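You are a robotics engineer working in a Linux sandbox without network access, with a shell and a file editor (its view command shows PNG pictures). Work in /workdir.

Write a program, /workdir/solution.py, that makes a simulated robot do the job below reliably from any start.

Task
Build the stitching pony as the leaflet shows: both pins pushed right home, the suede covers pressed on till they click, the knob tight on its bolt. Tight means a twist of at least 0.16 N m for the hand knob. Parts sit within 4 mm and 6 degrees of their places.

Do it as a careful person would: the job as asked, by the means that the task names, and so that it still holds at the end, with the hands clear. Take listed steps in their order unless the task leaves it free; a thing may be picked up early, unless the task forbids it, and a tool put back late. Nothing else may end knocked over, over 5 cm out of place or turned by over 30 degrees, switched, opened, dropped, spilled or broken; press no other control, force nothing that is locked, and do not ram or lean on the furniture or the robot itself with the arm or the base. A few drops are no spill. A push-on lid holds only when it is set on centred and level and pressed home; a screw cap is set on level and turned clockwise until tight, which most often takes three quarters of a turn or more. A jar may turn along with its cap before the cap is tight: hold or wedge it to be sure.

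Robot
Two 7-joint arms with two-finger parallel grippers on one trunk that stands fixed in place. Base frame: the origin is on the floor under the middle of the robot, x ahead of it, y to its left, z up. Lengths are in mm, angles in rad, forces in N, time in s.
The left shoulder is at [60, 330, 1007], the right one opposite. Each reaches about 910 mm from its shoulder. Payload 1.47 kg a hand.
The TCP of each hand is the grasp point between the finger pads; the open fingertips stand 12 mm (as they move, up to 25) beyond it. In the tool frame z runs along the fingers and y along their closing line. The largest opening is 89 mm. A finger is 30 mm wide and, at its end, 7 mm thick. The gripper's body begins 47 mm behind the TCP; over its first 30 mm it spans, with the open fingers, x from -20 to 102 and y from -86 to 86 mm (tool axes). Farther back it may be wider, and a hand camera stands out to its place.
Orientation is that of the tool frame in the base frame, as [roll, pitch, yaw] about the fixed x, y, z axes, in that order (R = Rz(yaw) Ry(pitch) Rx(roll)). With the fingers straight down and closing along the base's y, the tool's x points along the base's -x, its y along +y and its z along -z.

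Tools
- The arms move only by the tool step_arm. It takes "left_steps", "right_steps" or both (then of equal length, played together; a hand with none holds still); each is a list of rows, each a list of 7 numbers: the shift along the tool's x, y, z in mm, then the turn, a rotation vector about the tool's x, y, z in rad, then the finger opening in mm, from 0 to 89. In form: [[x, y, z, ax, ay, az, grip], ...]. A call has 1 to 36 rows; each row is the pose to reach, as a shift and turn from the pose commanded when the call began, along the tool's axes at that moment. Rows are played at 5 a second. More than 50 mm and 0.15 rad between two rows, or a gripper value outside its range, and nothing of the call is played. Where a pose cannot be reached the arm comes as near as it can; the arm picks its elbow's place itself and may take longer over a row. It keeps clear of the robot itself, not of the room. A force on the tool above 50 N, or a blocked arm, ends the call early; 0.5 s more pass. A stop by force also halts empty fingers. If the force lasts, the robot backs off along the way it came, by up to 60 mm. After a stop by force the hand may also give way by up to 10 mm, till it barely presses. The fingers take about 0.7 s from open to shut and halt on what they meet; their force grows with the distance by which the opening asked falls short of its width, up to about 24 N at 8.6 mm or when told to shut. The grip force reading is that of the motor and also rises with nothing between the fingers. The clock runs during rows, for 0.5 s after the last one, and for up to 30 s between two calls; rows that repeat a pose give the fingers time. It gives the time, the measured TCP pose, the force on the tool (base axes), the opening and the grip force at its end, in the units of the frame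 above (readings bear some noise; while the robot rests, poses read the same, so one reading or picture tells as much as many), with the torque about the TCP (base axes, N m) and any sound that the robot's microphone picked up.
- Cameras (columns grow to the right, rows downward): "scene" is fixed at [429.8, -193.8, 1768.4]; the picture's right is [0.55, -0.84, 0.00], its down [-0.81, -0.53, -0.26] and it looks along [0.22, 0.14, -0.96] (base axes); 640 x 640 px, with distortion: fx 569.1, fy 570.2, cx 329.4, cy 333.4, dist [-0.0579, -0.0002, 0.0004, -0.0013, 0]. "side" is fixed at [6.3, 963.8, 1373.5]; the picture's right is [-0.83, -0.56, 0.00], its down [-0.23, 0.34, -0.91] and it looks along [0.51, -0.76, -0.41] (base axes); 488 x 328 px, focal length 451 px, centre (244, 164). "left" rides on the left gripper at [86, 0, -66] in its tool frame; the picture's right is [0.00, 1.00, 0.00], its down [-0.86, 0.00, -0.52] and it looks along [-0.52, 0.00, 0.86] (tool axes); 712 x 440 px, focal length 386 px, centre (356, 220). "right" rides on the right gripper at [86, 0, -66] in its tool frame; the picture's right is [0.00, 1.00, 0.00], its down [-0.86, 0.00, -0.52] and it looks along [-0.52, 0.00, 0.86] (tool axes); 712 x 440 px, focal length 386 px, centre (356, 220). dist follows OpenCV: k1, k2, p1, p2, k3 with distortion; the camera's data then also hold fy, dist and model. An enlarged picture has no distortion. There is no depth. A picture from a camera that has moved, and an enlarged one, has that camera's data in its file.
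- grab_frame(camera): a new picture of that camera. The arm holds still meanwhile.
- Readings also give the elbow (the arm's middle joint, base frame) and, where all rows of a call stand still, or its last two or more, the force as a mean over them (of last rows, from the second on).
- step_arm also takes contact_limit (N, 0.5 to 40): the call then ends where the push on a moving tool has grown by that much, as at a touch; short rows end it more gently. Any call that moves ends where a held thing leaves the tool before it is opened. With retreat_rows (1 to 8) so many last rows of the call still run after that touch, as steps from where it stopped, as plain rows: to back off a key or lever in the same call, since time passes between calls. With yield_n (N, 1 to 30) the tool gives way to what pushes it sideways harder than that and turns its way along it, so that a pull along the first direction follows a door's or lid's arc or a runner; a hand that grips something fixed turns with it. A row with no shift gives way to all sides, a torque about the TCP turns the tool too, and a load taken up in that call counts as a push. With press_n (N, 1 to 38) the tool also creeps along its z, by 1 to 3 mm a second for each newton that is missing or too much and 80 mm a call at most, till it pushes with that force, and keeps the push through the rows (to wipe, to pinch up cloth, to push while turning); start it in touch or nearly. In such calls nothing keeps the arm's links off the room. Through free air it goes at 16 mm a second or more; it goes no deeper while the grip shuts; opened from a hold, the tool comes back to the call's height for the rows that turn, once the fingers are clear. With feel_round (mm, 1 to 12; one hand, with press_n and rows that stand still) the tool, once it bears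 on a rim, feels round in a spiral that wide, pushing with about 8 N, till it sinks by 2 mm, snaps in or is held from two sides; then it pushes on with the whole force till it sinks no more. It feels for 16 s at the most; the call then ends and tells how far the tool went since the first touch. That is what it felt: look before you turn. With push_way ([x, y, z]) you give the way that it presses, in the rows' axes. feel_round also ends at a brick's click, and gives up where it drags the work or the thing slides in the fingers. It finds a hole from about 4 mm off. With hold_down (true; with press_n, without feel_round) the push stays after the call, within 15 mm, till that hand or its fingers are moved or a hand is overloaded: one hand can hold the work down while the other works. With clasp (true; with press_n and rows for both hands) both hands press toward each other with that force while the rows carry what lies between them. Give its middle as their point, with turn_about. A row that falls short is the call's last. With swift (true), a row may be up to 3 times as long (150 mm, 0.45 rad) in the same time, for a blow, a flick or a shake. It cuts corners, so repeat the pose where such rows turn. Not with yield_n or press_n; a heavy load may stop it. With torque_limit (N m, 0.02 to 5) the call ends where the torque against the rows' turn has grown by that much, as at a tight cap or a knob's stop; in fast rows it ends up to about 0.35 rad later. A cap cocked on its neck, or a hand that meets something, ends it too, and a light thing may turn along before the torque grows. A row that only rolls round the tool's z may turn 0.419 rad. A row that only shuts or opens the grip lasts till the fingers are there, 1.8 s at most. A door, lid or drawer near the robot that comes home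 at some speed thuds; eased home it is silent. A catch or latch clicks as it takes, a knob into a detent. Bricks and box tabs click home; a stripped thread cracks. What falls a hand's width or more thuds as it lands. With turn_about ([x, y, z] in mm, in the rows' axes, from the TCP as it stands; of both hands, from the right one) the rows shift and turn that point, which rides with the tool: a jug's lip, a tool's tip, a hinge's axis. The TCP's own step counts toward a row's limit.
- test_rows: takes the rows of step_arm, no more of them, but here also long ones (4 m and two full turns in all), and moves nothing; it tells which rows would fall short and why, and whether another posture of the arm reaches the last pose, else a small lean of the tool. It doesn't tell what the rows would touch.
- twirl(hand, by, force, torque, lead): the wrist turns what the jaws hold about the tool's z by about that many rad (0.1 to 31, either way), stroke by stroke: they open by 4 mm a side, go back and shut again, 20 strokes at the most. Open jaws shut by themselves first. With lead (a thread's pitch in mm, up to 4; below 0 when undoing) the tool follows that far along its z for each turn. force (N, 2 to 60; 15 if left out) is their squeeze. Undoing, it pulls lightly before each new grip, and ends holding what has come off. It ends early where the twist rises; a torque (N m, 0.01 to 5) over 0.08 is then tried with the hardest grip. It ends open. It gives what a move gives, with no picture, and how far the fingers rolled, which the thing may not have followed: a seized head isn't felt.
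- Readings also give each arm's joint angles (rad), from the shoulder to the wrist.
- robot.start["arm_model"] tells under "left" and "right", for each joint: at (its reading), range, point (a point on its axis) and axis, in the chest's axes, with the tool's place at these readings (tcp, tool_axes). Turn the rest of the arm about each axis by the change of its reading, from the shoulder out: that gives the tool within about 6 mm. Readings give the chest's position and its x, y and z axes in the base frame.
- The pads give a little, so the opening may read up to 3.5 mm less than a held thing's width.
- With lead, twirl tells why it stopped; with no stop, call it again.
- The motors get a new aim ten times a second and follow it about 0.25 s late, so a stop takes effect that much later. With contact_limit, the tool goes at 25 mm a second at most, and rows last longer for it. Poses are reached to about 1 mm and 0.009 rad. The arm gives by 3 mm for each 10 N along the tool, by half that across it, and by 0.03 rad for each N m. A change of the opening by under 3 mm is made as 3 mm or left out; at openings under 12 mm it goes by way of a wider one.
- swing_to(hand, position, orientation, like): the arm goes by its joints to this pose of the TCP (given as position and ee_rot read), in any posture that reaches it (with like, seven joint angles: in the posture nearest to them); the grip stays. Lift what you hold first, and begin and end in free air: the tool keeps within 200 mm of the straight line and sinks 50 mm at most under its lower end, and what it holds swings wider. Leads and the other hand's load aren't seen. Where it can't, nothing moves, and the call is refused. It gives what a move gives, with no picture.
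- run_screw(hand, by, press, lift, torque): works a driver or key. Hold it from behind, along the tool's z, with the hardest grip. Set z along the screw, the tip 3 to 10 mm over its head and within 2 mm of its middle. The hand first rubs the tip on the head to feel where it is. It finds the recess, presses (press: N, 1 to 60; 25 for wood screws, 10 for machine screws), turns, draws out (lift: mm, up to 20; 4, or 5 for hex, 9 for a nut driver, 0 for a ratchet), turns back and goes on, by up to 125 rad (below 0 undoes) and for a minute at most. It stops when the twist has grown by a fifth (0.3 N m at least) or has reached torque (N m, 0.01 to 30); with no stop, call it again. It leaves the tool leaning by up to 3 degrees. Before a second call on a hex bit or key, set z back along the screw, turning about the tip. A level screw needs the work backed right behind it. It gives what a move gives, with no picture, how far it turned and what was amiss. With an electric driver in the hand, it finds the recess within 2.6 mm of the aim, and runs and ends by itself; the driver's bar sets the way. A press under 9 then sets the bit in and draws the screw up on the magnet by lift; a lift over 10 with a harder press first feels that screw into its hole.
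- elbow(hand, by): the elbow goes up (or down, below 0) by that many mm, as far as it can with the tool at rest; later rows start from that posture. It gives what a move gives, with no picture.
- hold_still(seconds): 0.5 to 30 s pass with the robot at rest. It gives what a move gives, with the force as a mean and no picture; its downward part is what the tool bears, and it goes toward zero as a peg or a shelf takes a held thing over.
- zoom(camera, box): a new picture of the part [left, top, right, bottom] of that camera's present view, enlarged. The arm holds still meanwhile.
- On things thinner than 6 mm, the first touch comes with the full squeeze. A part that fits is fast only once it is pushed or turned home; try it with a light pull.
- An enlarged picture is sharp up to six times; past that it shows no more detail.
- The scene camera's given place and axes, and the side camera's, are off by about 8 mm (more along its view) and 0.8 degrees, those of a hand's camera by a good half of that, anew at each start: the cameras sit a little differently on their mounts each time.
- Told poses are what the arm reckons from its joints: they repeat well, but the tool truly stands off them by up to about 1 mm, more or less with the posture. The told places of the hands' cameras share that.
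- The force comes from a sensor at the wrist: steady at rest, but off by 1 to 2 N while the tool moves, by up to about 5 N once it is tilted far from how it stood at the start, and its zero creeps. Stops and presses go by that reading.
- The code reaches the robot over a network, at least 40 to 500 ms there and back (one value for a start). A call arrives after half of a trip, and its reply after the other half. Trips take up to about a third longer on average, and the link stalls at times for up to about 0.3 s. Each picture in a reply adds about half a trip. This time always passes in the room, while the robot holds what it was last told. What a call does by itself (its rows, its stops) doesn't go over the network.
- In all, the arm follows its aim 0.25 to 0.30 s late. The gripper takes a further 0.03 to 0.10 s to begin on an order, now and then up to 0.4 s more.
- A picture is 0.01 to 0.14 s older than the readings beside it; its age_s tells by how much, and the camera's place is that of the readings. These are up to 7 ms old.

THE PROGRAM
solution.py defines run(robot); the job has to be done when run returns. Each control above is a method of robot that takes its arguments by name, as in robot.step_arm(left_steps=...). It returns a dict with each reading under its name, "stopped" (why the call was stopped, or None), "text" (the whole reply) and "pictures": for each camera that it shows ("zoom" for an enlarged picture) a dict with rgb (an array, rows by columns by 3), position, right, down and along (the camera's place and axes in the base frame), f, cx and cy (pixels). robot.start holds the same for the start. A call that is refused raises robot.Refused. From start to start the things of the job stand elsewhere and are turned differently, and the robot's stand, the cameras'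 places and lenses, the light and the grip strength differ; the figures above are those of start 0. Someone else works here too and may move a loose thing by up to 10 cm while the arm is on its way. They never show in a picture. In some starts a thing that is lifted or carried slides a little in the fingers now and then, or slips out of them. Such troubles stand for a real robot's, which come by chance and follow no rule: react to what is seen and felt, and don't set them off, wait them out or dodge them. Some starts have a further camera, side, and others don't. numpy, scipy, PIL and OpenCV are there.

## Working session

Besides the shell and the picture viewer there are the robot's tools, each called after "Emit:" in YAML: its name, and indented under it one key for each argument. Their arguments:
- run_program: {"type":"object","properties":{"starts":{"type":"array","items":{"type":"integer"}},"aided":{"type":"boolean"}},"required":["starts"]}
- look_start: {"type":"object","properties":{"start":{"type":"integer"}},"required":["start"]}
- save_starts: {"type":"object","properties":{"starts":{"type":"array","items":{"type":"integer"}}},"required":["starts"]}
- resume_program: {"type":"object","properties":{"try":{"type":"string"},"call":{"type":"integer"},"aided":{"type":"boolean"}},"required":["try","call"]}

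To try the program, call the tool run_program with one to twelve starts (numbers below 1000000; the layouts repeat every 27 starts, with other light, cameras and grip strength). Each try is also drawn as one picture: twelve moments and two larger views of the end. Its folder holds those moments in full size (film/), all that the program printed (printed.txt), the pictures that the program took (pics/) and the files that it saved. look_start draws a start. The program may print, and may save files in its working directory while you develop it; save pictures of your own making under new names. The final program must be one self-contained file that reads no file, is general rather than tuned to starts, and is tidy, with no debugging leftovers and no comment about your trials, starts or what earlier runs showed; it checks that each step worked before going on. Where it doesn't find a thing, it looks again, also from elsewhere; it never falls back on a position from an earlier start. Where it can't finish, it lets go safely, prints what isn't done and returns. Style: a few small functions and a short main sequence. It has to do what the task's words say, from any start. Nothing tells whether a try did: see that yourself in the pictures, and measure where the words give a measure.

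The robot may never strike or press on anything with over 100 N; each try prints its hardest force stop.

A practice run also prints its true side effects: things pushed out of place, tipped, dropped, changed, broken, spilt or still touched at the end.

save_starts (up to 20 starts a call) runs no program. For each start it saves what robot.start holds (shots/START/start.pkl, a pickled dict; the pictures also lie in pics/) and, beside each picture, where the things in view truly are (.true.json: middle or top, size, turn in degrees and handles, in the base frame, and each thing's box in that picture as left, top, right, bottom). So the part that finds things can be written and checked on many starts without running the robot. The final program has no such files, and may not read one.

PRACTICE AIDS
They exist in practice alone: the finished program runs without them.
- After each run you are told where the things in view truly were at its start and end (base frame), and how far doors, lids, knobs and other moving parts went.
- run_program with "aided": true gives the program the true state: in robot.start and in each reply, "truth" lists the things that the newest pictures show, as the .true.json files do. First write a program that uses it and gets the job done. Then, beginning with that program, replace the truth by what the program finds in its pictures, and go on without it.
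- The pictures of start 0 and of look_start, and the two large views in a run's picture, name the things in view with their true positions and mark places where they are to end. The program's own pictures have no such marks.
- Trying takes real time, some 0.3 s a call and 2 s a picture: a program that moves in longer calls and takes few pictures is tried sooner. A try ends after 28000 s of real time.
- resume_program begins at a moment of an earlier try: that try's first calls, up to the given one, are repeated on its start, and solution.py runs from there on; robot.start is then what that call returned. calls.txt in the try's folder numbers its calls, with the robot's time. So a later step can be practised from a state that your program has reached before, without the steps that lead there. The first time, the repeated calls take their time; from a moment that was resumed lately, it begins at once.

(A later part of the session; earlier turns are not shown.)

```bash
cd /workdir && cat src/i_seats.py src/j_hands.py
```

```text
# ---------------------------------------------------------------- where the parts go

# On the base: the place, the way in, how deep that is, the part that receives it and the one to hold against the push.
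FITS = {
    "spacer": (shift(0, 0, 18), -Z, 40, "base", None),
    "jaw": (shift(-23.3, 0, 26), -Z, 48, "base", None),
    "pin": (frame(X, Y, (-43.6, 12, 43)), X, 74, "base", "base"),
    "cover": (shift(-9.3, 0, 196.5), -Z, 20, "jaw", None),
    "bolt": (frame(X, Y, (-31.3, 0, 125)), X, 84.2, "jaw", "base"),
    "washer": (frame(X, Y, (34.1, 0, 125)), -X, 21.6, "bolt", "bolt"),
    "knob": (frame(X, Y, (46.5, 0, 125)), -X, 6.4, "bolt", "bolt"),
    "wax": (shift(100, 0, 6), -Z, 12, "base", None),
    "post": (shift(-100, 0, 6), -Z, 12, "base", None),
    "reel": (shift(-100, 0, 18), -Z, 58, "post", None)}
SPARE = {"washer": 3.3}  # how far the fingers may keep a part from its place
STANDOFF = 14
STROKE = rad(120)

# Where the boards hold parts: the board, the place on it and how deep that is.
HOLDERS = {
    "jaw": [("jaw board", shift(x, 85, 9) @ S, 28) for x in (-70, 20) for S in spins(2)],
    "pin": [("jaw board", frame(X, Z, (-75, -25, 25)), 6), ("parts board", frame(-X, Z, (69.7, -95, 25)), 6)],
    "bolt": [("jaw board", frame(X, Z, (-46, -95.3, 25)), 6)],
    "washer": [("parts board", frame(X, Z, (-75.5, -15, 23)), 7)]}

# Which of its own directions may point up when a part is set down for a new grasp, if not just z.
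STANDS = {"spacer": (Z, -Z, X, Y), "cover": (Z, -Z, X), "pin": (X, Z), "bolt": (X, Z), "knob": (Z, -Z), "post": (Z, X)}


class Seat:
    """A place for a part, on a carrier or else on the table. The host is the part that receives it."""

    def __init__(self, cell, kind, place, carrier=None, way=-Z, depth=0, host=None, steady=None, price=0):
        self.kind, self.place, self.carrier, self.way, self.depth = kind, place, carrier, way, depth
        self.host, self.steady, self.price = host or carrier, steady, price
        self.spare = SPARE.get(kind, 0) if host else 0
        self.arms = cell.arms if not steady else [cell.left if self.axis[1] < 0 else cell.right]

    @property
    def axis(self):
        return self.carrier.T[:3, :3] @ self.way if self.carrier else self.way

    @property
    def T(self):
        T = self.carrier.T @ self.place if self.carrier else self.place
        if self.host is self.carrier:
            return T
        off = apply(self.host.T @ inv(self.carrier.T @ self.host.place), self.mouth(T)) - self.mouth(T)
        return shift(off - (off @ self.axis) * self.axis) @ T

    def mouth(self, T):
        """Where the part first meets its host on the way to this pose."""
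        return T[:3, 3] + self.axis * ((SHAPES[self.kind].corners @ T[:3, :3].T @ self.axis).max() - self.depth)

    def short(self, thing):
        """How far the part stands out of the seat; infinite if it isn't in line with it."""
        short = (apply(self.T, thing.shape.middle) - thing.middle) @ self.axis
        stray = thing.shape.distance(apply(inv(self.T) @ shift(short * self.axis) @ thing.T, thing.shape.corners)).max()
        return short if stray < 6 and short > -14 else np.inf

    def station(self, arm, thing, choice=None, T=None):
        T = shift(-self.spare * self.axis) @ (self.T if T is None else T)
        station = Station(arm, thing, T, -(self.depth + STANDOFF + SAG * (not self.steady)) * self.axis, choice)
        if self.kind == "knob" and self.steady:
            off_axis = norm(np.cross(station.tools[..., :3, 3] - self.T[:3, 3], self.axis), axis=-1)
            station.prices[(off_axis > 1) | (station.tools[..., :3, 2] @ self.axis < 0.999)] = np.inf
            station.stroke = STROKE
        return station


def open_seats(cell, kind):
    """The places on the pony where a part of this kind is still missing."""
    place, way, depth, host, steady = FITS[kind]
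    seats = []
    for S in spins(PARTS.count(kind)):
        if not any(np.allclose(thing.place, S @ place) for thing in cell.built(kind)):
            hosts = sorted(cell.built(host), key=lambda thing: norm((thing.place - S @ place)[:3, 3]))
            seats.append(Seat(cell, kind, S @ place, cell.base, apply(S, way), depth, hosts[0], steady and cell.built(steady)[0]))
    return seats


def base_price(cell, T):
    """How ill a pose suits the base: it is best between the boards and across the robot, with the post's end to the left."""
    (front, middle), (post,), (x, y, z) = table_front(cell), cell.loose("post"), T[:3, 3]
    room = gap(apply(T, cell.base.shape.spread(6)), cell.known(cell.base), 20, False).min()
    askew = norm(rotvec(T @ turn(np.pi / 2 * Z))) + abs(z - TABLE) / 10
    return (abs(x - max(front + 75, 530)) / 25 + abs(y - middle) / 30 + 8 * askew + max(70 - abs(x - post.middle[0]), 0) ** 2 / 400
            + (20 / room if room > 3 else 50))


def base_seats(cell):
    front, middle = table_front(cell)
    poses = [shift(max(front + 75, 530) + x, middle + y, TABLE) @ turn((yaw - np.pi / 2) * Z)
             for x, y, yaw in itertools.product(range(-20, 200, 10), range(-30, 31, 10), (0, -0.15, 0.15))]
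    return sorted([Seat(cell, "base", T, price=base_price(cell, T)) for T in poses], key=lambda seat: seat.price)[:3]


def standing(shape, up):
    """The pose in which the shape rests at the origin on the side opposite to up."""
    planes, weight = ConvexHull(shape.corners).equations, shape.skin.mean(0)
    down = planes[(planes[:, :3] @ up / -(planes[:, :3] @ weight + planes[:, 3])).argmin(), :3]
    T = inv(frame(-down, X + Y + Z, shape.middle))
    return shift(0, 0, -lowest(shape, T[None])[0]) @ T


def free_spots(cell, thing):
    """Points on the table or on a board, in different regions, each with the radius of the free room round it."""
    front, middle = table_front(cell)
    origin, free = np.array([front, middle - 500]), np.pad(np.ones((240, 498), np.uint8), 1)
    for other in cell.known(thing):
        for k, hull in enumerate(other.shape.hulls):
            outline = cv2.convexHull(((apply(other.T, hull.points)[:, :2] - origin)[:, ::-1] / 2).astype(np.int32))
            cv2.drawContours(free, [outline], 0, 0, 1 if other.kind in BOARDS and k == 0 else cv2.FILLED)
    room = 2 * cv2.distanceTransform(free, cv2.DIST_L2, 5).ravel()
    points = origin + 2 * np.indices(free.shape).reshape(2, -1).T
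    anchors = [(540, middle + y) for y in (-330, -180, 180, 330)] + [(660, middle + y) for y in (-130, 0, 130)]
    for k in {(np.minimum(room, 65) - norm(points - anchor, axis=1) / 4).argmax() for anchor in anchors}:
        on_board = gap(np.r_[points[k], TABLE + 4], boards(cell), table=False) < 0
        yield np.r_[points[k], TABLE + 9 * on_board], room[k]


def stages(cell, thing):
    """Seats where a part can wait for a new grasp."""
    if thing is cell.base:
        return base_seats(cell)
    seats, spots = [], list(free_spots(cell, thing))
    for up in STANDS.get(thing.kind, (Z,)):
        T = standing(thing.shape, up)
        radius = norm(apply(T, thing.shape.corners)[:, :2], axis=1).max()
        tippy = apply(T, thing.shape.corners)[:, 2].max() / radius / 2
        seats += [Seat(cell, thing.kind, shift(spot) @ S @ T, price=tippy + 60 / room)
                  for spot, room in spots if room > radius + 6 for S in spins(12)]
    for kind, place, depth in HOLDERS.get(thing.kind, ()):
        seat = Seat(cell, thing.kind, place, cell.loose(kind)[0], depth=depth)
        if seat.short(thing) > 5 and gap(apply(seat.T, thing.shape.skin), cell.known(thing, seat.carrier), table=False).min() > 4:
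            seats.append(seat)
    return seats


def plan_via_stage(cell, thing, starts, ends):
    """A plan that sets the part down so that a second grasp can serve one of the end stations, or at least is likelier to."""
    def outlook(seat):
        there, on = (min([(offers[seat][s.arm] + s.prices.min(0)).min() for s in stations], default=0) for stations in (starts, ends))
        return seat.price + there + min(on, 12 + sum(min(offer.min(), 5) for offer in offers[seat].values()))

    seats, fallback = stages(cell, thing), None
    offers = {seat: {arm: seat.station(arm, thing).prices.min(0) + grasps(thing.kind)[2] for arm in cell.arms} for seat in seats}
    for seat in seats:
        seat.price += cell.random.random()
    for _ in range(min(len(seats), 16)):
        seats.remove(seat := min(seats, key=outlook))
        stations = {arm: seat.station(arm, thing) for arm in cell.arms}
        if plan := cheapest([(start, stations[start.arm]) for start in starts]):
            if not ends or cheapest([(stations[end.arm], end) for end in ends]):
                return plan, seat
            fallback = fallback or (plan, seat)
        for other in seats:
            other.price += norm(apply(other.T, thing.shape.middle) - apply(seat.T, thing.shape.middle)) < 30
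    return fallback


def way_out(thing, seats):
    """The shift that frees a part: back along its way in if it is part way into a seat, else upward."""
    for seat in seats:
        if seat.short(thing) < seat.depth:
            return -(seat.depth + STANDOFF - seat.short(thing)) * seat.axis
    return 60 * Z


def plan_move(cell, thing, seats):
    """A plan that takes the part to the first of the seats that one grasp can serve, else to a stage, and that seat."""
    starts = {arm: Station(arm, thing, thing.T, way_out(thing, seats)) for arm in cell.arms}
    ends = [[seat.station(arm, thing) for arm in seat.arms] for seat in seats]
    for seat, stations in zip(seats, ends):
        if plan := cheapest([(starts[end.arm], end) for end in stations]):
            return plan, seat
    return plan_via_stage(cell, thing, list(starts.values()), ends and ends[0])


def stuck_in(cell, cover):
    """A loose part that reaches deep into a cover, if there is any."""
    for other in cell.loose(*RESTS):
        if other is not cover and other.sure and gap(apply(other.T, other.shape.skin), [cover], table=False).min() < -5:
            return other


def burden(cell, thing):
    """A loose part that lies on this one, if there is any."""
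    rising = carry([shift(0, 0, z) @ thing.T for z in (6, 12, 20, 30)], thing.shape.skin)
    for other in cell.loose(*RESTS):
        if other is not thing and other.sure and gap(rising, [other], table=False).min() < min(gap(apply(thing.T, thing.shape.skin), [other], table=False).min() - 1, -2):
            return other


def hindrance(cell, thing, seats):
    """A loose part that keeps all hands from the seats, if there is any."""
    others = [other for other in cell.loose(*RESTS) if other is not thing and other.sure]
    others.sort(key=lambda other: -apply(other.T, other.shape.corners)[:, 2].max())
    for count, other in enumerate([None, *others]):
        stations = [seat.station(arm, thing) for seat in seats for arm in seat.arms]
        for station in stations:
            station.obstacles = cell.known(thing, *others[:count])
        if cheapest([(station, station) for station in stations]):
            return other


def neighbour(cell, thing):
    """A loose part that stands close to this one, if there is any."""
    near = [other for other in cell.loose(*RESTS) if other is not thing and other.sure
            and gap(apply(thing.T, thing.shape.skin), [other], 40, False).min() < 35]
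    return near[cell.random.integers(len(near))] if near else None


def next_part(cell, kind):
    """The loose part of this kind to take next, and the open seats in the order that leaves its twin the nearer one."""
    def rank(thing):
        entered = any(seat.short(thing) < seat.depth for seat in seats)
        return not entered, not thing.sure, bool(burden(cell, thing)), thing.T[2, 2] > 0.995, -thing.T[2, 0]

    seats = open_seats(cell, kind)
    thing, *twins = sorted(cell.loose(kind), key=rank)
    sign, point = (-1, twins[0].middle) if twins and twins[0].sure else (1, thing.middle)
    return thing, sorted(seats, key=lambda seat: sign * norm(seat.T[:3, 3] - point))


# ---------------------------------------------------------------- taking, measuring and letting go

NUDGED = trust((0.004, 0.004, 0.03), (2, 2, 1))


def recheck(cell, thing, views, weight, poses=()):
    """Correct a thing's pose by the views, and make sure that it is still there, or clearly at one of the other poses."""
    copy, others = cell.looks_of(thing)
    copy = best_fit([copy, *map(copy.at, poses)], views, weight, FINE, others, lead=12).thing
    lenses = {view.lens: DRIFT for view in views if view.lens.kind == "own lens" and thing.kind in ("base", *BOARDS)}
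    fit({copy: weight, **lenses}, views, (6, *FINE) if lenses else FINE[1:], others)
    if (confirmed(copy, views, others) - 0.42).sum() < -5:
        thing.sure = thing.place is not None
        raise Trouble(f"the {thing.kind} isn't where it was")
    cell.move(thing, copy.T)


def slips(arm, pads):
    """How the load may have moved between the pads: a little in any way, or farther where its weight pulls or first pulled."""
    kind, downs = arm.load.kind, {tuple(unit(down * (1, 0, 1)).round(1)) for down in (arm.down, -arm.T[2, :3])}
    moves = [np.eye(4)] + [turn(s * angle * Y, pads) for s in SIDES for angle in (0.15, 0.35)]
    moves += [shift(6 * s * way) for s in SIDES for way in (X, Z)]
    moves += [turn(0.08 * s * way, pads) for s in SIDES for way in (X, Z) if kind in ("pin", "cover", "bolt")]
    return moves + [shift(by * unit(down)) for down in downs for by in range(12, 62 if kind == "jaw" else 30, 6)]


def see_load(arm, views, seat=None):
    """Measure how the load sits between the fingers: about as it did, unless the views clearly show that it has slid."""
    thing, pads, others = arm.load, (fingertip(arm.span) - 8) * Z, arm.cell.known(arm.load)
    skew = 0.003 if thing.kind in ("spacer", "jaw") else 0.03
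    weight = trust((skew, 0.12, skew), (3, 0.5, 3), arm.T, apply(arm.T, pads) - thing.middle)
    kept = best_fit([thing.at(thing.T)], views, 20 * weight, FINE, others)
    slid = best_fit([thing.at(arm.T @ slip @ arm.hold) for slip in slips(arm, pads)], views, weight, FINE, others, thing)
    possible = seat and seat.short(slid.thing) < np.inf or gap(apply(slid.thing.T, thing.shape.skin), others).min() > -3
    own, rest = ((confirmed(slid.thing, some, others) - 0.45).sum() - (confirmed(kept.thing, some, others) - 0.45).sum()
                 for some in (views[:1], views[1:]))
    thing.T = (slid if possible and min(slid.evidence - kept.evidence, own) > (8 if rest > 8 else 28) else kept).thing.T
    arm.carry(thing)


def see_seat(arm, seat):
    """Measure the seat's carrier and host in new pictures, and give these."""
    cell, views, mouth = arm.cell, [arm.picture()], seat.mouth(seat.T)
    if seat.carrier:
        views += [] if arm.other.parked else [arm.other.picture()]
        if in_sight(mouth[None], cell.scene.eye, arm.body()[:2] + arm.other.body()[:2], 5)[0]:
            views.append(cell.picture(mouth, 120))
        for view in views[1:]:
            view.loosen()
        recheck(cell, seat.carrier, views, NUDGED, [shift(by * seat.axis) @ seat.carrier.T for by in (6, 12) if seat.steady])
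    if seat.host is not seat.carrier:
        host, play = seat.host, 2 if seat.host.kind == "bolt" else 1
        host.T = seat.carrier.T @ host.place
        slides = [host.T @ shift(-by * Z) for by in (2, 5, 8, 12) if host.kind == "bolt" and arm.other.span is None]
        recheck(cell, host, views, trust(0.015 * play, 0.5 * play, lever=host.T[:3, 3] - host.middle), slides)
    return views


def see_rest(cell, thing, seat, views):
    """Measure how far a part stands out of its seat. It can only be in line with it, and no deeper than home unless it is a screw."""
    home, deepest = seat.T @ frame(Z, (inv(seat.T) @ thing.T)[:3, 0]), -10 * (thing.kind == "knob")
    home = min(home @ SYMMETRIES[thing.kind], key=lambda T: norm(rotvec(inv(T) @ thing.T)))
    short = max((apply(home, thing.shape.middle) - thing.middle) @ seat.axis, deepest)
    thing.T, *poses = [shift(-by * seat.axis) @ home for by in (short, *np.arange(deepest, seat.depth, 4))]
    recheck(cell, thing, views, trust(0.02, 1), poses)


def see_sunk(cell, thing, seats):
    """If a part reaches into its hole or over its peg, measure it from the side. Gives whether it is seen there."""
    overlap = -gap(apply(thing.T, thing.shape.skin), cell.built("base", *RESTS), table=False).min()
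    for seat in seats:
        if overlap > 1 and norm(np.cross(apply(seat.T, thing.shape.middle) - thing.middle, seat.axis)) < 9:
            thing.sure = True
            with contextlib.suppress(Trouble):
                see_rest(cell, thing, seat, looks(nearer_arm(cell, thing), thing.middle, 180, ((-1, -0.2, 0.4), (-1, 0.3, 0.9))))
            return thing.sure


def watch(arm, seat):
    """Bring the idle hand's camera to where it sees the seat's mouth from the side that the working hand's camera can't tell."""
    mouth, side = seat.mouth(seat.T), arm.T[:3, 1] if seat.axis[2] < -0.5 else np.cross(Z, seat.axis)
    side = unit(side * (1, 1, 0)) * np.sign(side @ (arm.other.chain.shoulder - mouth))
    with contextlib.suppress(NoWay):
        arm.other.look(mouth - 12 * seat.axis, 190, side + 0.45 * Z + 0.5 * unit(arm.T[:3, 2] * (1, 1, 0)) * (not seat.steady))


def grip(plan, thing):
    """Shut the hand on a thing as planned, after a last look at it."""
    arm, grasp = plan.arm, inv(thing.T) @ plan.start
    arm.open(opening(plan.width))
    arm.go(*plan.source.path(plan.start), but=[thing])
    view = arm.picture()
    recheck(arm.cell, thing, [view], trust(0.02, 1), [shift(view.T[:3, :3] @ way) @ thing.T for way in ring(4.5, 0, 6)])
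    tool = thing.T @ grasp
    arm.line(tool @ shift(0, 0, -30), 20) or arm.line(tool, 4, contact_limit=7)
    if norm((arm.T - tool)[:3, 3]) < 3:
        arm.open(0)
        if abs(arm.width - plan.width) < 3.5:
            arm.span = arm.width
            return grasp
    arm.open(opening(plan.width))
    arm.line(tool @ shift(0, 0, -HOVER), 15)
    raise Trouble(f"the {arm.name} hand got no good hold on the {thing.kind}")


def pick(plan, thing):
    """Take a thing and lift it; where it is seen to have slid far down, lift it by that much more."""
    arm = plan.arm
    arm.other.park()
    grasp = grip(plan, thing)
    thing.T, arm.down = arm.T @ inv(grasp), -arm.T[2, :3]
    arm.carry(thing)
    if stopped := arm.line(shift(plan.source.way) @ arm.aim, 8):
        raise Trouble(f"the {thing.kind} doesn't come free: {stopped}")
    views, lifted = [arm.picture()], thing.at(thing.T)
    see_load(arm, views)
    if (drop := (lifted.middle - thing.middle)[2]) > 15:
        arm.line(shift(0, 0, drop) @ arm.aim, 8)
    else:
        thing.T = lifted.T
        arm.carry(thing)


def steady(arm, thing):
    """Hold a part of the pony, with the fingers side by side so that they don't lift it. The bolt is held right home."""
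    station = Station(arm, thing, thing.T, 0 * Z)
    station.prices += 3 * np.abs(station.tools[..., 2, 1])
    if not (plan := cheapest([(station, station)])):
        raise Trouble(f"the {arm.name} hand can't get at the {thing.kind}")
    before = thing.T
    grip(plan, thing)
    arm.reserve(arm.T)
    if thing.kind == "bolt":
        home = arm.cell.base.T @ thing.place
        arm.line(shift((0.5 - (inv(home) @ thing.T)[2, 3]) * home[:3, 2]) @ arm.aim, 2)
    else:
        arm.cell.move(thing, before)


def let_go(arm):
    width, arm.span = arm.span, None
    arm.carry(None)
    arm.open(opening(width))
    arm.line(arm.aim @ shift(0, 0, -HOVER), 12)
    arm.reserve()
```

```bash
cd /workdir && cat src/k_fitting.py src/g_grasps.py
```

```text
# ---------------------------------------------------------------- fitting parts

PROBES = np.vstack([0 * Z, ring(1.3, 0, 5)[[0, 2, 4, 1, 3]], ring(2.5, 0, 7)[[3, 0, 4, 1, 5, 2, 6]]])
TWISTS = rad([0, 4, -4, 0, 8, -8, 12, -12, 17, -17, 22, -22, 0])
ENOUGH = {"pin": 20, "cover": 10, "bolt": 6}  # how far a part that has gone in may still stand out, if not 5 mm
FIRM = 35
PITCH, TIGHT = 1.5, 0.28


def push(arm, tool, axis, force, pace=1.6):
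    """Go along the axis through the tool pose until the push has grown by the force. A hand that gives way to it is sent back."""
    anchor = arm.other.aim
    if arm.line(shift((4 + 0.3 * force) * axis) @ tool, pace, contact_limit=force) and arm.other.span is not None:
        arm.other.line(anchor, 2)


def wiggle(arm, tool, axis):
    """Circle outward and back round the tool pose, so that a close fit that bears on its rim finds the hole."""
    shares = np.linspace(-1, 1, 72)
    spiral = 2.5 * (1 - np.abs(shares))[:, None] * np.c_[np.cos(28 * shares), np.sin(28 * shares), 0 * shares]
    arm.line(tool, 2)
    arm.play([shift(point) @ tool for point in apply(frame(axis, X), spiral)])


def click(arm, thing, tool, axis, reach):
    """Push on past the tool pose, bit by bit, until the part clicks or the push is firm. Gives whether it came to that."""
    for depth in range(6, reach, 3):
        if arm.line(shift(depth * axis) @ tool, 1.5) or thing.fast or -arm.read("force") @ axis > FIRM:
            return True


def screw(arm, angle, pace, lead=PITCH, **options):
    """Roll the tool by the angle, following the thread. Gives how far it turned, and whether that was stopped."""
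    start, angles = arm.aim, np.linspace(0, angle, int(abs(angle) / pace) + 2)[1:]
    stopped = arm.play([start @ turn(a * Z) @ shift(0, 0, lead * a / 2 / np.pi) for a in angles], **options)
    return rotvec(inv(start) @ arm.aim)[2], bool(stopped)


def start_thread(arm, idle):
    """Turn the knob under a light push. Gives whether a light pull then shows that the thread has taken it."""
    turned, _ = screw(arm, STROKE, 0.2, press_n=5)
    arm.line(arm.aim @ shift(0, 0, -13), 1.5)
    arm.load.fast = (arm.read("force") - idle) @ arm.T[:3, 2] > 3
    if arm.load.fast:
        arm.line(arm.aim @ shift(0, 0, 8), 2)
    else:
        screw(arm, -turned, 0.3)
    return arm.load.fast


def insert(arm, seat, aim):
    """Push the load into its seat; where it bears on a rim, measure again and try a little to the side."""
    thing, short, twists = arm.load, seat.depth, iter(TWISTS)
    enough, force = (ENOUGH.get(thing.kind, 5), 10 if thing.kind == "cover" else 6) if seat.host else (5, 6)
    for probe in PROBES[:2 if not seat.host else 6 if thing.kind == "cover" else None]:
        see_load(arm, see_seat(arm, seat), seat)
        deep = short < seat.depth - 20
        twist = turn(next(twists) * seat.axis, seat.T[:3, 3]) if thing.kind == "bolt" and deep else np.eye(4)
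        tool = shift(apply(frame(seat.axis, X), probe) / (1 + deep)) @ twist @ aim()
        leeway = enough - 3 if seat.host and thing.kind in ("pin", "bolt") else seat.spare
        if gap(apply(shift(-leeway * seat.axis) @ tool, hand_points(arm.width, 4)), arm.obstacles()).min() < -2:
            raise Trouble(f"the {thing.kind} sits askew in the hand")
        arm.line(shift(-(short + 4) * seat.axis) @ tool, 6)
        idle = arm.read("force")
        if deep and seat.steady:
            wiggle(arm, shift((2 - short) * seat.axis) @ tool, seat.axis)
        push(arm, tool, seat.axis, force)
        if seat.short(thing) < enough:
            see_load(arm, see_seat(arm, seat), seat)
        if seat.short(thing) < enough and not (seat.steady and thing.kind == "knob" and not start_thread(arm, idle)):
            return
        short = min((apply(seat.T, thing.shape.middle) - thing.middle) @ seat.axis, seat.depth + 1)
        arm.line(shift(-4 * seat.axis) @ arm.aim, 3)
    raise Trouble(f"the {thing.kind} doesn't go in")


def put(plan, seat):
    """Carry the load to its seat and fit it there, while the other hand holds against a sideways push."""
    arm, thing = plan.arm, plan.arm.load
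    spin = min(SYMMETRIES[thing.kind], key=lambda S: norm(rotvec(inv(seat.T @ S) @ plan.end @ arm.hold)))

    def aim():
        return seat.T @ spin @ inv(arm.hold)

    arm.go(*plan.target.path(aim())[::-1])
    arm.reserve(*plan.target.path(aim()))
    if seat.host:
        watch(arm, seat)
    see_load(arm, see_seat(arm, seat), seat)
    if seat.steady:
        steady(arm.other, seat.steady)
    else:
        arm.line(shift(-(seat.depth + STANDOFF) * seat.axis) @ aim(), 10)
    try:
        insert(arm, seat, aim)
        if seat.host and thing.kind == "cover":
            click(arm, thing, aim(), seat.axis, 22)
    except Trouble:
        if arm.load:
            arm.line(plan.target.path(aim())[-1], 5)
        raise
    withdraw(arm, thing, seat)


def withdraw(arm, thing, seat):
    """Take both hands off, and look where the part has come to rest."""
    for hand in (arm, arm.other):
        if hand.span is not None:
            let_go(hand)
    if seat.carrier:
        see_rest(arm.cell, thing, seat, see_seat(arm, seat))


def pokes(thing, seat):
    """The poses of the shut hand, in the part's frame, at which the fingertips bear on the middle of the part's back."""
    axis, tools = seat.T[:3, :3].T @ seat.axis, []
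    back = thing.shape.middle + axis * ((thing.shape.corners - thing.shape.middle) @ axis).min()
    for way, spin in itertools.product(np.vstack([Z, ring(0.35, 1, 8), ring(0.7, 1, 8)]), spins(12)):
        T = frame(axis, X + Y) @ frame(way, X) @ spin
        tips = apply(T, fingers(0).corners)
        tools.append(shift(back - tips[tips @ axis > (tips @ axis).max() - 0.4].mean(0)) @ T)
    return np.array(tools), np.zeros(len(tools)), 6 * (1 - np.array(tools)[:, :3, 2] @ axis)


def press(cell, thing, seat):
    """Push a part right home with the fingertips."""
    stations = [seat.station(arm, thing, pokes(thing, seat)) for arm in seat.arms]
    if not (plan := cheapest([(station, station) for station in stations])):
        raise Trouble(f"no hand can press on the {thing.kind}")
    arm, hover, poke, short = plan.arm, plan.start @ shift(0, 0, -HOVER), inv(seat.T) @ plan.start, seat.short(thing)
    arm.other.park()
    arm.open(0)
    arm.go(hover, plan.start)
    arm.reserve(hover, plan.start)
    if seat.steady:
        steady(arm.other, seat.steady)
    see_seat(arm, seat)
    tool = seat.T @ poke
    before = shift(-(STANDOFF + max(short, 0)) * seat.axis) @ tool
    arm.line(before, 15)
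    push(arm, tool, seat.axis, 10, 1)
    firm = thing.kind == "cover" and click(arm, thing, tool, seat.axis, 34)
    thing.T = shift((arm.T - tool)[:3, 3]) @ seat.T
    arm.line(before, 5)
    arm.line(hover, 15)
    arm.reserve()
    withdraw(arm, thing, seat)
    thing.fast = thing.fast or bool(firm) and seat.short(thing) < 3.5


def twist_tight(arm):
    """Turn the held knob stroke by stroke, slowly once it is snug, until the wrist feels the twist."""
    snug, idle = False, arm.read("moment")
    for _ in range(30):
        turned = 0
        while turned < STROKE - 0.03:
            angle, stopped = screw(arm, 0.08, 0.045) if snug else screw(arm, STROKE - turned, 0.3, torque_limit=0.15)
            turned, snug, twist = turned + angle, snug or stopped, (idle - arm.read("moment")) @ arm.T[:3, 2]
            if twist > TIGHT:
                return
        arm.open(opening(arm.span))
        screw(arm, -turned, 0.4, 0)
        snug, idle = twist > 0.1, arm.read("moment")
        arm.open(0)
        if abs(arm.width - arm.span) > 5:
            raise Trouble("the hand lost its hold on the knob")
    raise Trouble("the knob doesn't get tight")


def tighten(cell, knob, seat):
    """Screw the knob tight while the other hand holds the bolt's head."""
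    (arm,), spin = seat.arms, inv(seat.T) @ knob.T
    knob.T = seat.T @ frame(Z, spin[:3, 0], spin[2, 3] * Z)
    steady(arm.other, seat.steady)
    station = seat.station(arm, knob, T=knob.T)
    if not (plan := cheapest([(station, station)])):
        raise Trouble("no hand can get at the knob")
    grasp = grip(plan, knob)
    try:
        twist_tight(arm)
    finally:
        knob.T = arm.T @ inv(grasp)
    withdraw(arm, knob, seat)


# ---------------------------------------------------------------- choosing grasps

def spins(count, middle=None):
    turns = [turn(2 * np.pi * k / count * Z) for k in range(count)]
    return np.array(turns + ([] if middle is None else [T @ turn(np.pi * X, middle * Z) for T in turns]))


def across(degrees):
    return turn(rad(degrees) * Z)[:3, 0]


SYMMETRIES = {"base": spins(1), "spacer": spins(2), "jaw": spins(1), "pin": spins(18), "cover": spins(2), "bolt": spins(4),
              "washer": spins(18, 0), "knob": spins(6), "post": spins(12, 35), "wax": spins(18), "reel": spins(12, 23)}

# Where a part can be pinched: the point, the closing line, the width and a price.
PINCHES = {
    "base": [((x, 0, 46), Y, 75.5, abs(x) / 15) for x in (-30, 0, 30)] + [((0, s * 31.5, 48), Y, 12, 3) for s in SIDES]
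            + [((s * 37.6, 0, 50), X, 12, 4) for s in SIDES],
    "spacer": [((0, 0, z), axis, width, 0) for z in (30, 46) for axis, width in ((Y, 50), (X, 30))] + [((0, 0, 28), Z, 56, 0)],
    "jaw": [((x, 0, z), Y, 50, abs(z - 105) / 50) for x, z in ((0, 65), (0, 90), (0, 115), (3, 140), (12, 160))]
           + [((0, y, 110), X, 16, 1) for y in (-15, 15)],
    "pin": [((0, 0, -11), Y, 18, 0), ((0, 0, 20), Y, 8, 1), ((0, 0, 38), Y, 8, 2)],
    "cover": [((0, 0, 15), Y, 54.5, 0), ((0, 0, 15), X, 14.5, 0.3), ((0, 0, 12), Z, 24.4, 0.3)],
    "bolt": [((0, 0, -5.5), across(a), 22, 0) for a in range(0, 90, 15)] + [((0, 0, 35), across(a), 8, 1) for a in (0, 30, 60)],
    "washer": [((0, 0, 0), Y, 27.4, 0), ((11, 0, 0), Z, 5.6, 1)],
    "knob": [((0, 0, 19), axis, 35.8, 0) for axis in (X, Y)],
    "post": [((0, 0, z), Y, 10, 0) for z in (40, 58)],
    "wax": [((0, 0, 19), Y, 35.8, 0), ((0, 0, 21.5), Y, 35.8, 0.5)],
    "reel": [((0, 0, z), Y, 37, 0) for z in (23, 35)],
}
DEPTHS = {1.5: 4, 3.8: 1.2, 9: 0.3, 16: 0}
PLAY = 13
HOVER = 60


def opening(width):
    return int(min(width + PLAY, 89))


@functools.cache
def grasps(kind):
    """The tool poses in the part's frame at which the hand can come in and shut on it, with their widths and prices."""
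    shape, found = SHAPES[kind], []
    for (point, axis, width, price), angle, roll, depth, aside in itertools.product(
            PINCHES[kind], rad(np.arange(0, 360, 15)), spins(2), DEPTHS, (-12, -7, 0, 7, 12)):
        T = frame(axis, X if axis[2] else Z, point) @ turn(angle * Z) @ frame(X, -Y) @ roll @ shift(aside, 0, depth - fingertip(width))
        coming = carry([T, T @ shift(0, 0, -25), T @ shift(0, 0, -HOVER)], hand_points(opening(width), 8)).reshape(-1, 3)
        if shape.distance(coming).min() > 2.5 and shape.distance(apply(T, hand_points(round(width) + 2, 8))).min() > 0.3:
            found.append((T, width, price + DEPTHS[depth] + abs(aside) / 15))
    return tuple(np.array(column) for column in zip(*found))


class Station:
    """One arm's grasps on a part at one pose, which the part reaches or leaves by way of the given shift."""

    def __init__(self, arm, thing, T, way, choice=None):
        self.arm, self.way, self.stroke, self.obstacles = arm, way, 0, arm.cell.known(thing) + arm.other.claim
        local, self.widths, self.merits = choice or grasps(thing.kind)
        self.tools = (T @ SYMMETRIES[thing.kind])[:, None] @ local
        heights = (self.tools[..., 2, :3] @ palm(50).spread(40).T).min(-1) + self.tools[..., 2, 3] - TABLE
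        self.prices = np.where(heights > 0, arm.chain.strain(self.tools), np.inf)
        self.sifted, self.checked = np.zeros((2, *self.prices.shape), bool)
        self.tightness = np.zeros(self.prices.shape)

    def squeeze(self, index, tools, points):
        """Raise the price of these grasps by how closely the hand's points pass the obstacles."""
        room = gap(carry(tools, points), self.obstacles, 10).reshape(np.size(index), -1).min(1)
        tightness = np.maximum(3 / np.maximum(room, 0.4), self.tightness.flat[index])
        self.prices.flat[index] += np.where(room < 0.4, np.inf, tightness - self.tightness.flat[index])
        self.tightness.flat[index] = tightness

    def totals(self, other):
        return self.prices.min(0) + other.prices.min(0) + self.merits

    def sift(self, other):
        """Take a quick look at the room for the hand, for the grasps that might serve both stations."""
        fresh = (self.totals(other) < np.inf) & ~self.sifted
        for step, width in itertools.product((60, 20, 0), np.unique(self.widths)):
            some = np.flatnonzero(fresh & (self.prices < np.inf) & (self.widths == width))
            points = hand_points(opening(width), step) if step else fingertips(opening(width))
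            for chunk in np.array_split(some, len(some) // 500 + 1) if len(some) else ():
                self.squeeze(chunk, self.tools.reshape(-1, 4, 4)[chunk], points)
        self.sifted |= fresh

    def path(self, tool):
        """The tool's poses on coming in empty, on turning to and fro if it has a stroke, and on leaving with the part."""
        turns = [tool @ turn(share * self.stroke * Z) for share in (0.5, 1, 0.5, 0) if self.stroke]
        return [tool @ shift(0, 0, -HOVER), tool, *turns, shift(self.way) @ tool]

    def best(self, grasp):
        """The price and tool pose of the cheapest way to use the grasp, after a closer look at it."""
        index = self.prices[:, grasp].argmin(), grasp
        if not self.checked[index] and self.prices[index] < np.inf:
            self.checked[index], width = True, self.widths[grasp]
            hover, tool, *_, away = path = self.path(self.tools[index])
            flat = [np.ravel_multi_index(index, self.prices.shape)]
            self.squeeze(flat, [blend(tool, hover, k) for k in (0, 0.15, 0.4, 1)], hand_points(opening(width), 4))
            self.squeeze(flat, [blend(tool, away, k) for k in (0, 0.2, 0.5, 1)], hand_points(round(width), 4))
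            swept = [T @ turn(angle * Z) for angle in np.arange(0, self.stroke + 0.1, 0.2) for T in (hover, tool)]
            wide = gap(carry([*swept, away], palm(opening(width)).skin), self.obstacles).min()
            tight = self.prices[index] == np.inf or wide < 5
            self.prices[index] += np.inf if tight else 15 / wide + self.arm.posture(path, self.obstacles)[0]
        return self.prices[index], self.tools[index]


Plan = collections.namedtuple("Plan", "price arm width source start target end")


def cheapest(pairs):
    """The plan with the best grasp that serves both stations of one of the pairs, if there is any."""
    for a, b in pairs:
        a.sift(b)
        b.sift(a)
    best = None
    for count in range(300):
        a, b = min(pairs, key=lambda pair: pair[0].totals(pair[1]).min())
        grasp = a.totals(b).argmin()
        if a.totals(b)[grasp] >= (best.price - 0.6 - count / 30 if best else np.inf):
            break
        price, start = a.best(grasp)
        more, end = b.best(grasp) if price < np.inf else (0, None)
        if price + more + a.merits[grasp] < (best.price if best else np.inf):
            best = Plan(price + more + a.merits[grasp], a.arm, a.widths[grasp], a, start, b, end)
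    return best
```

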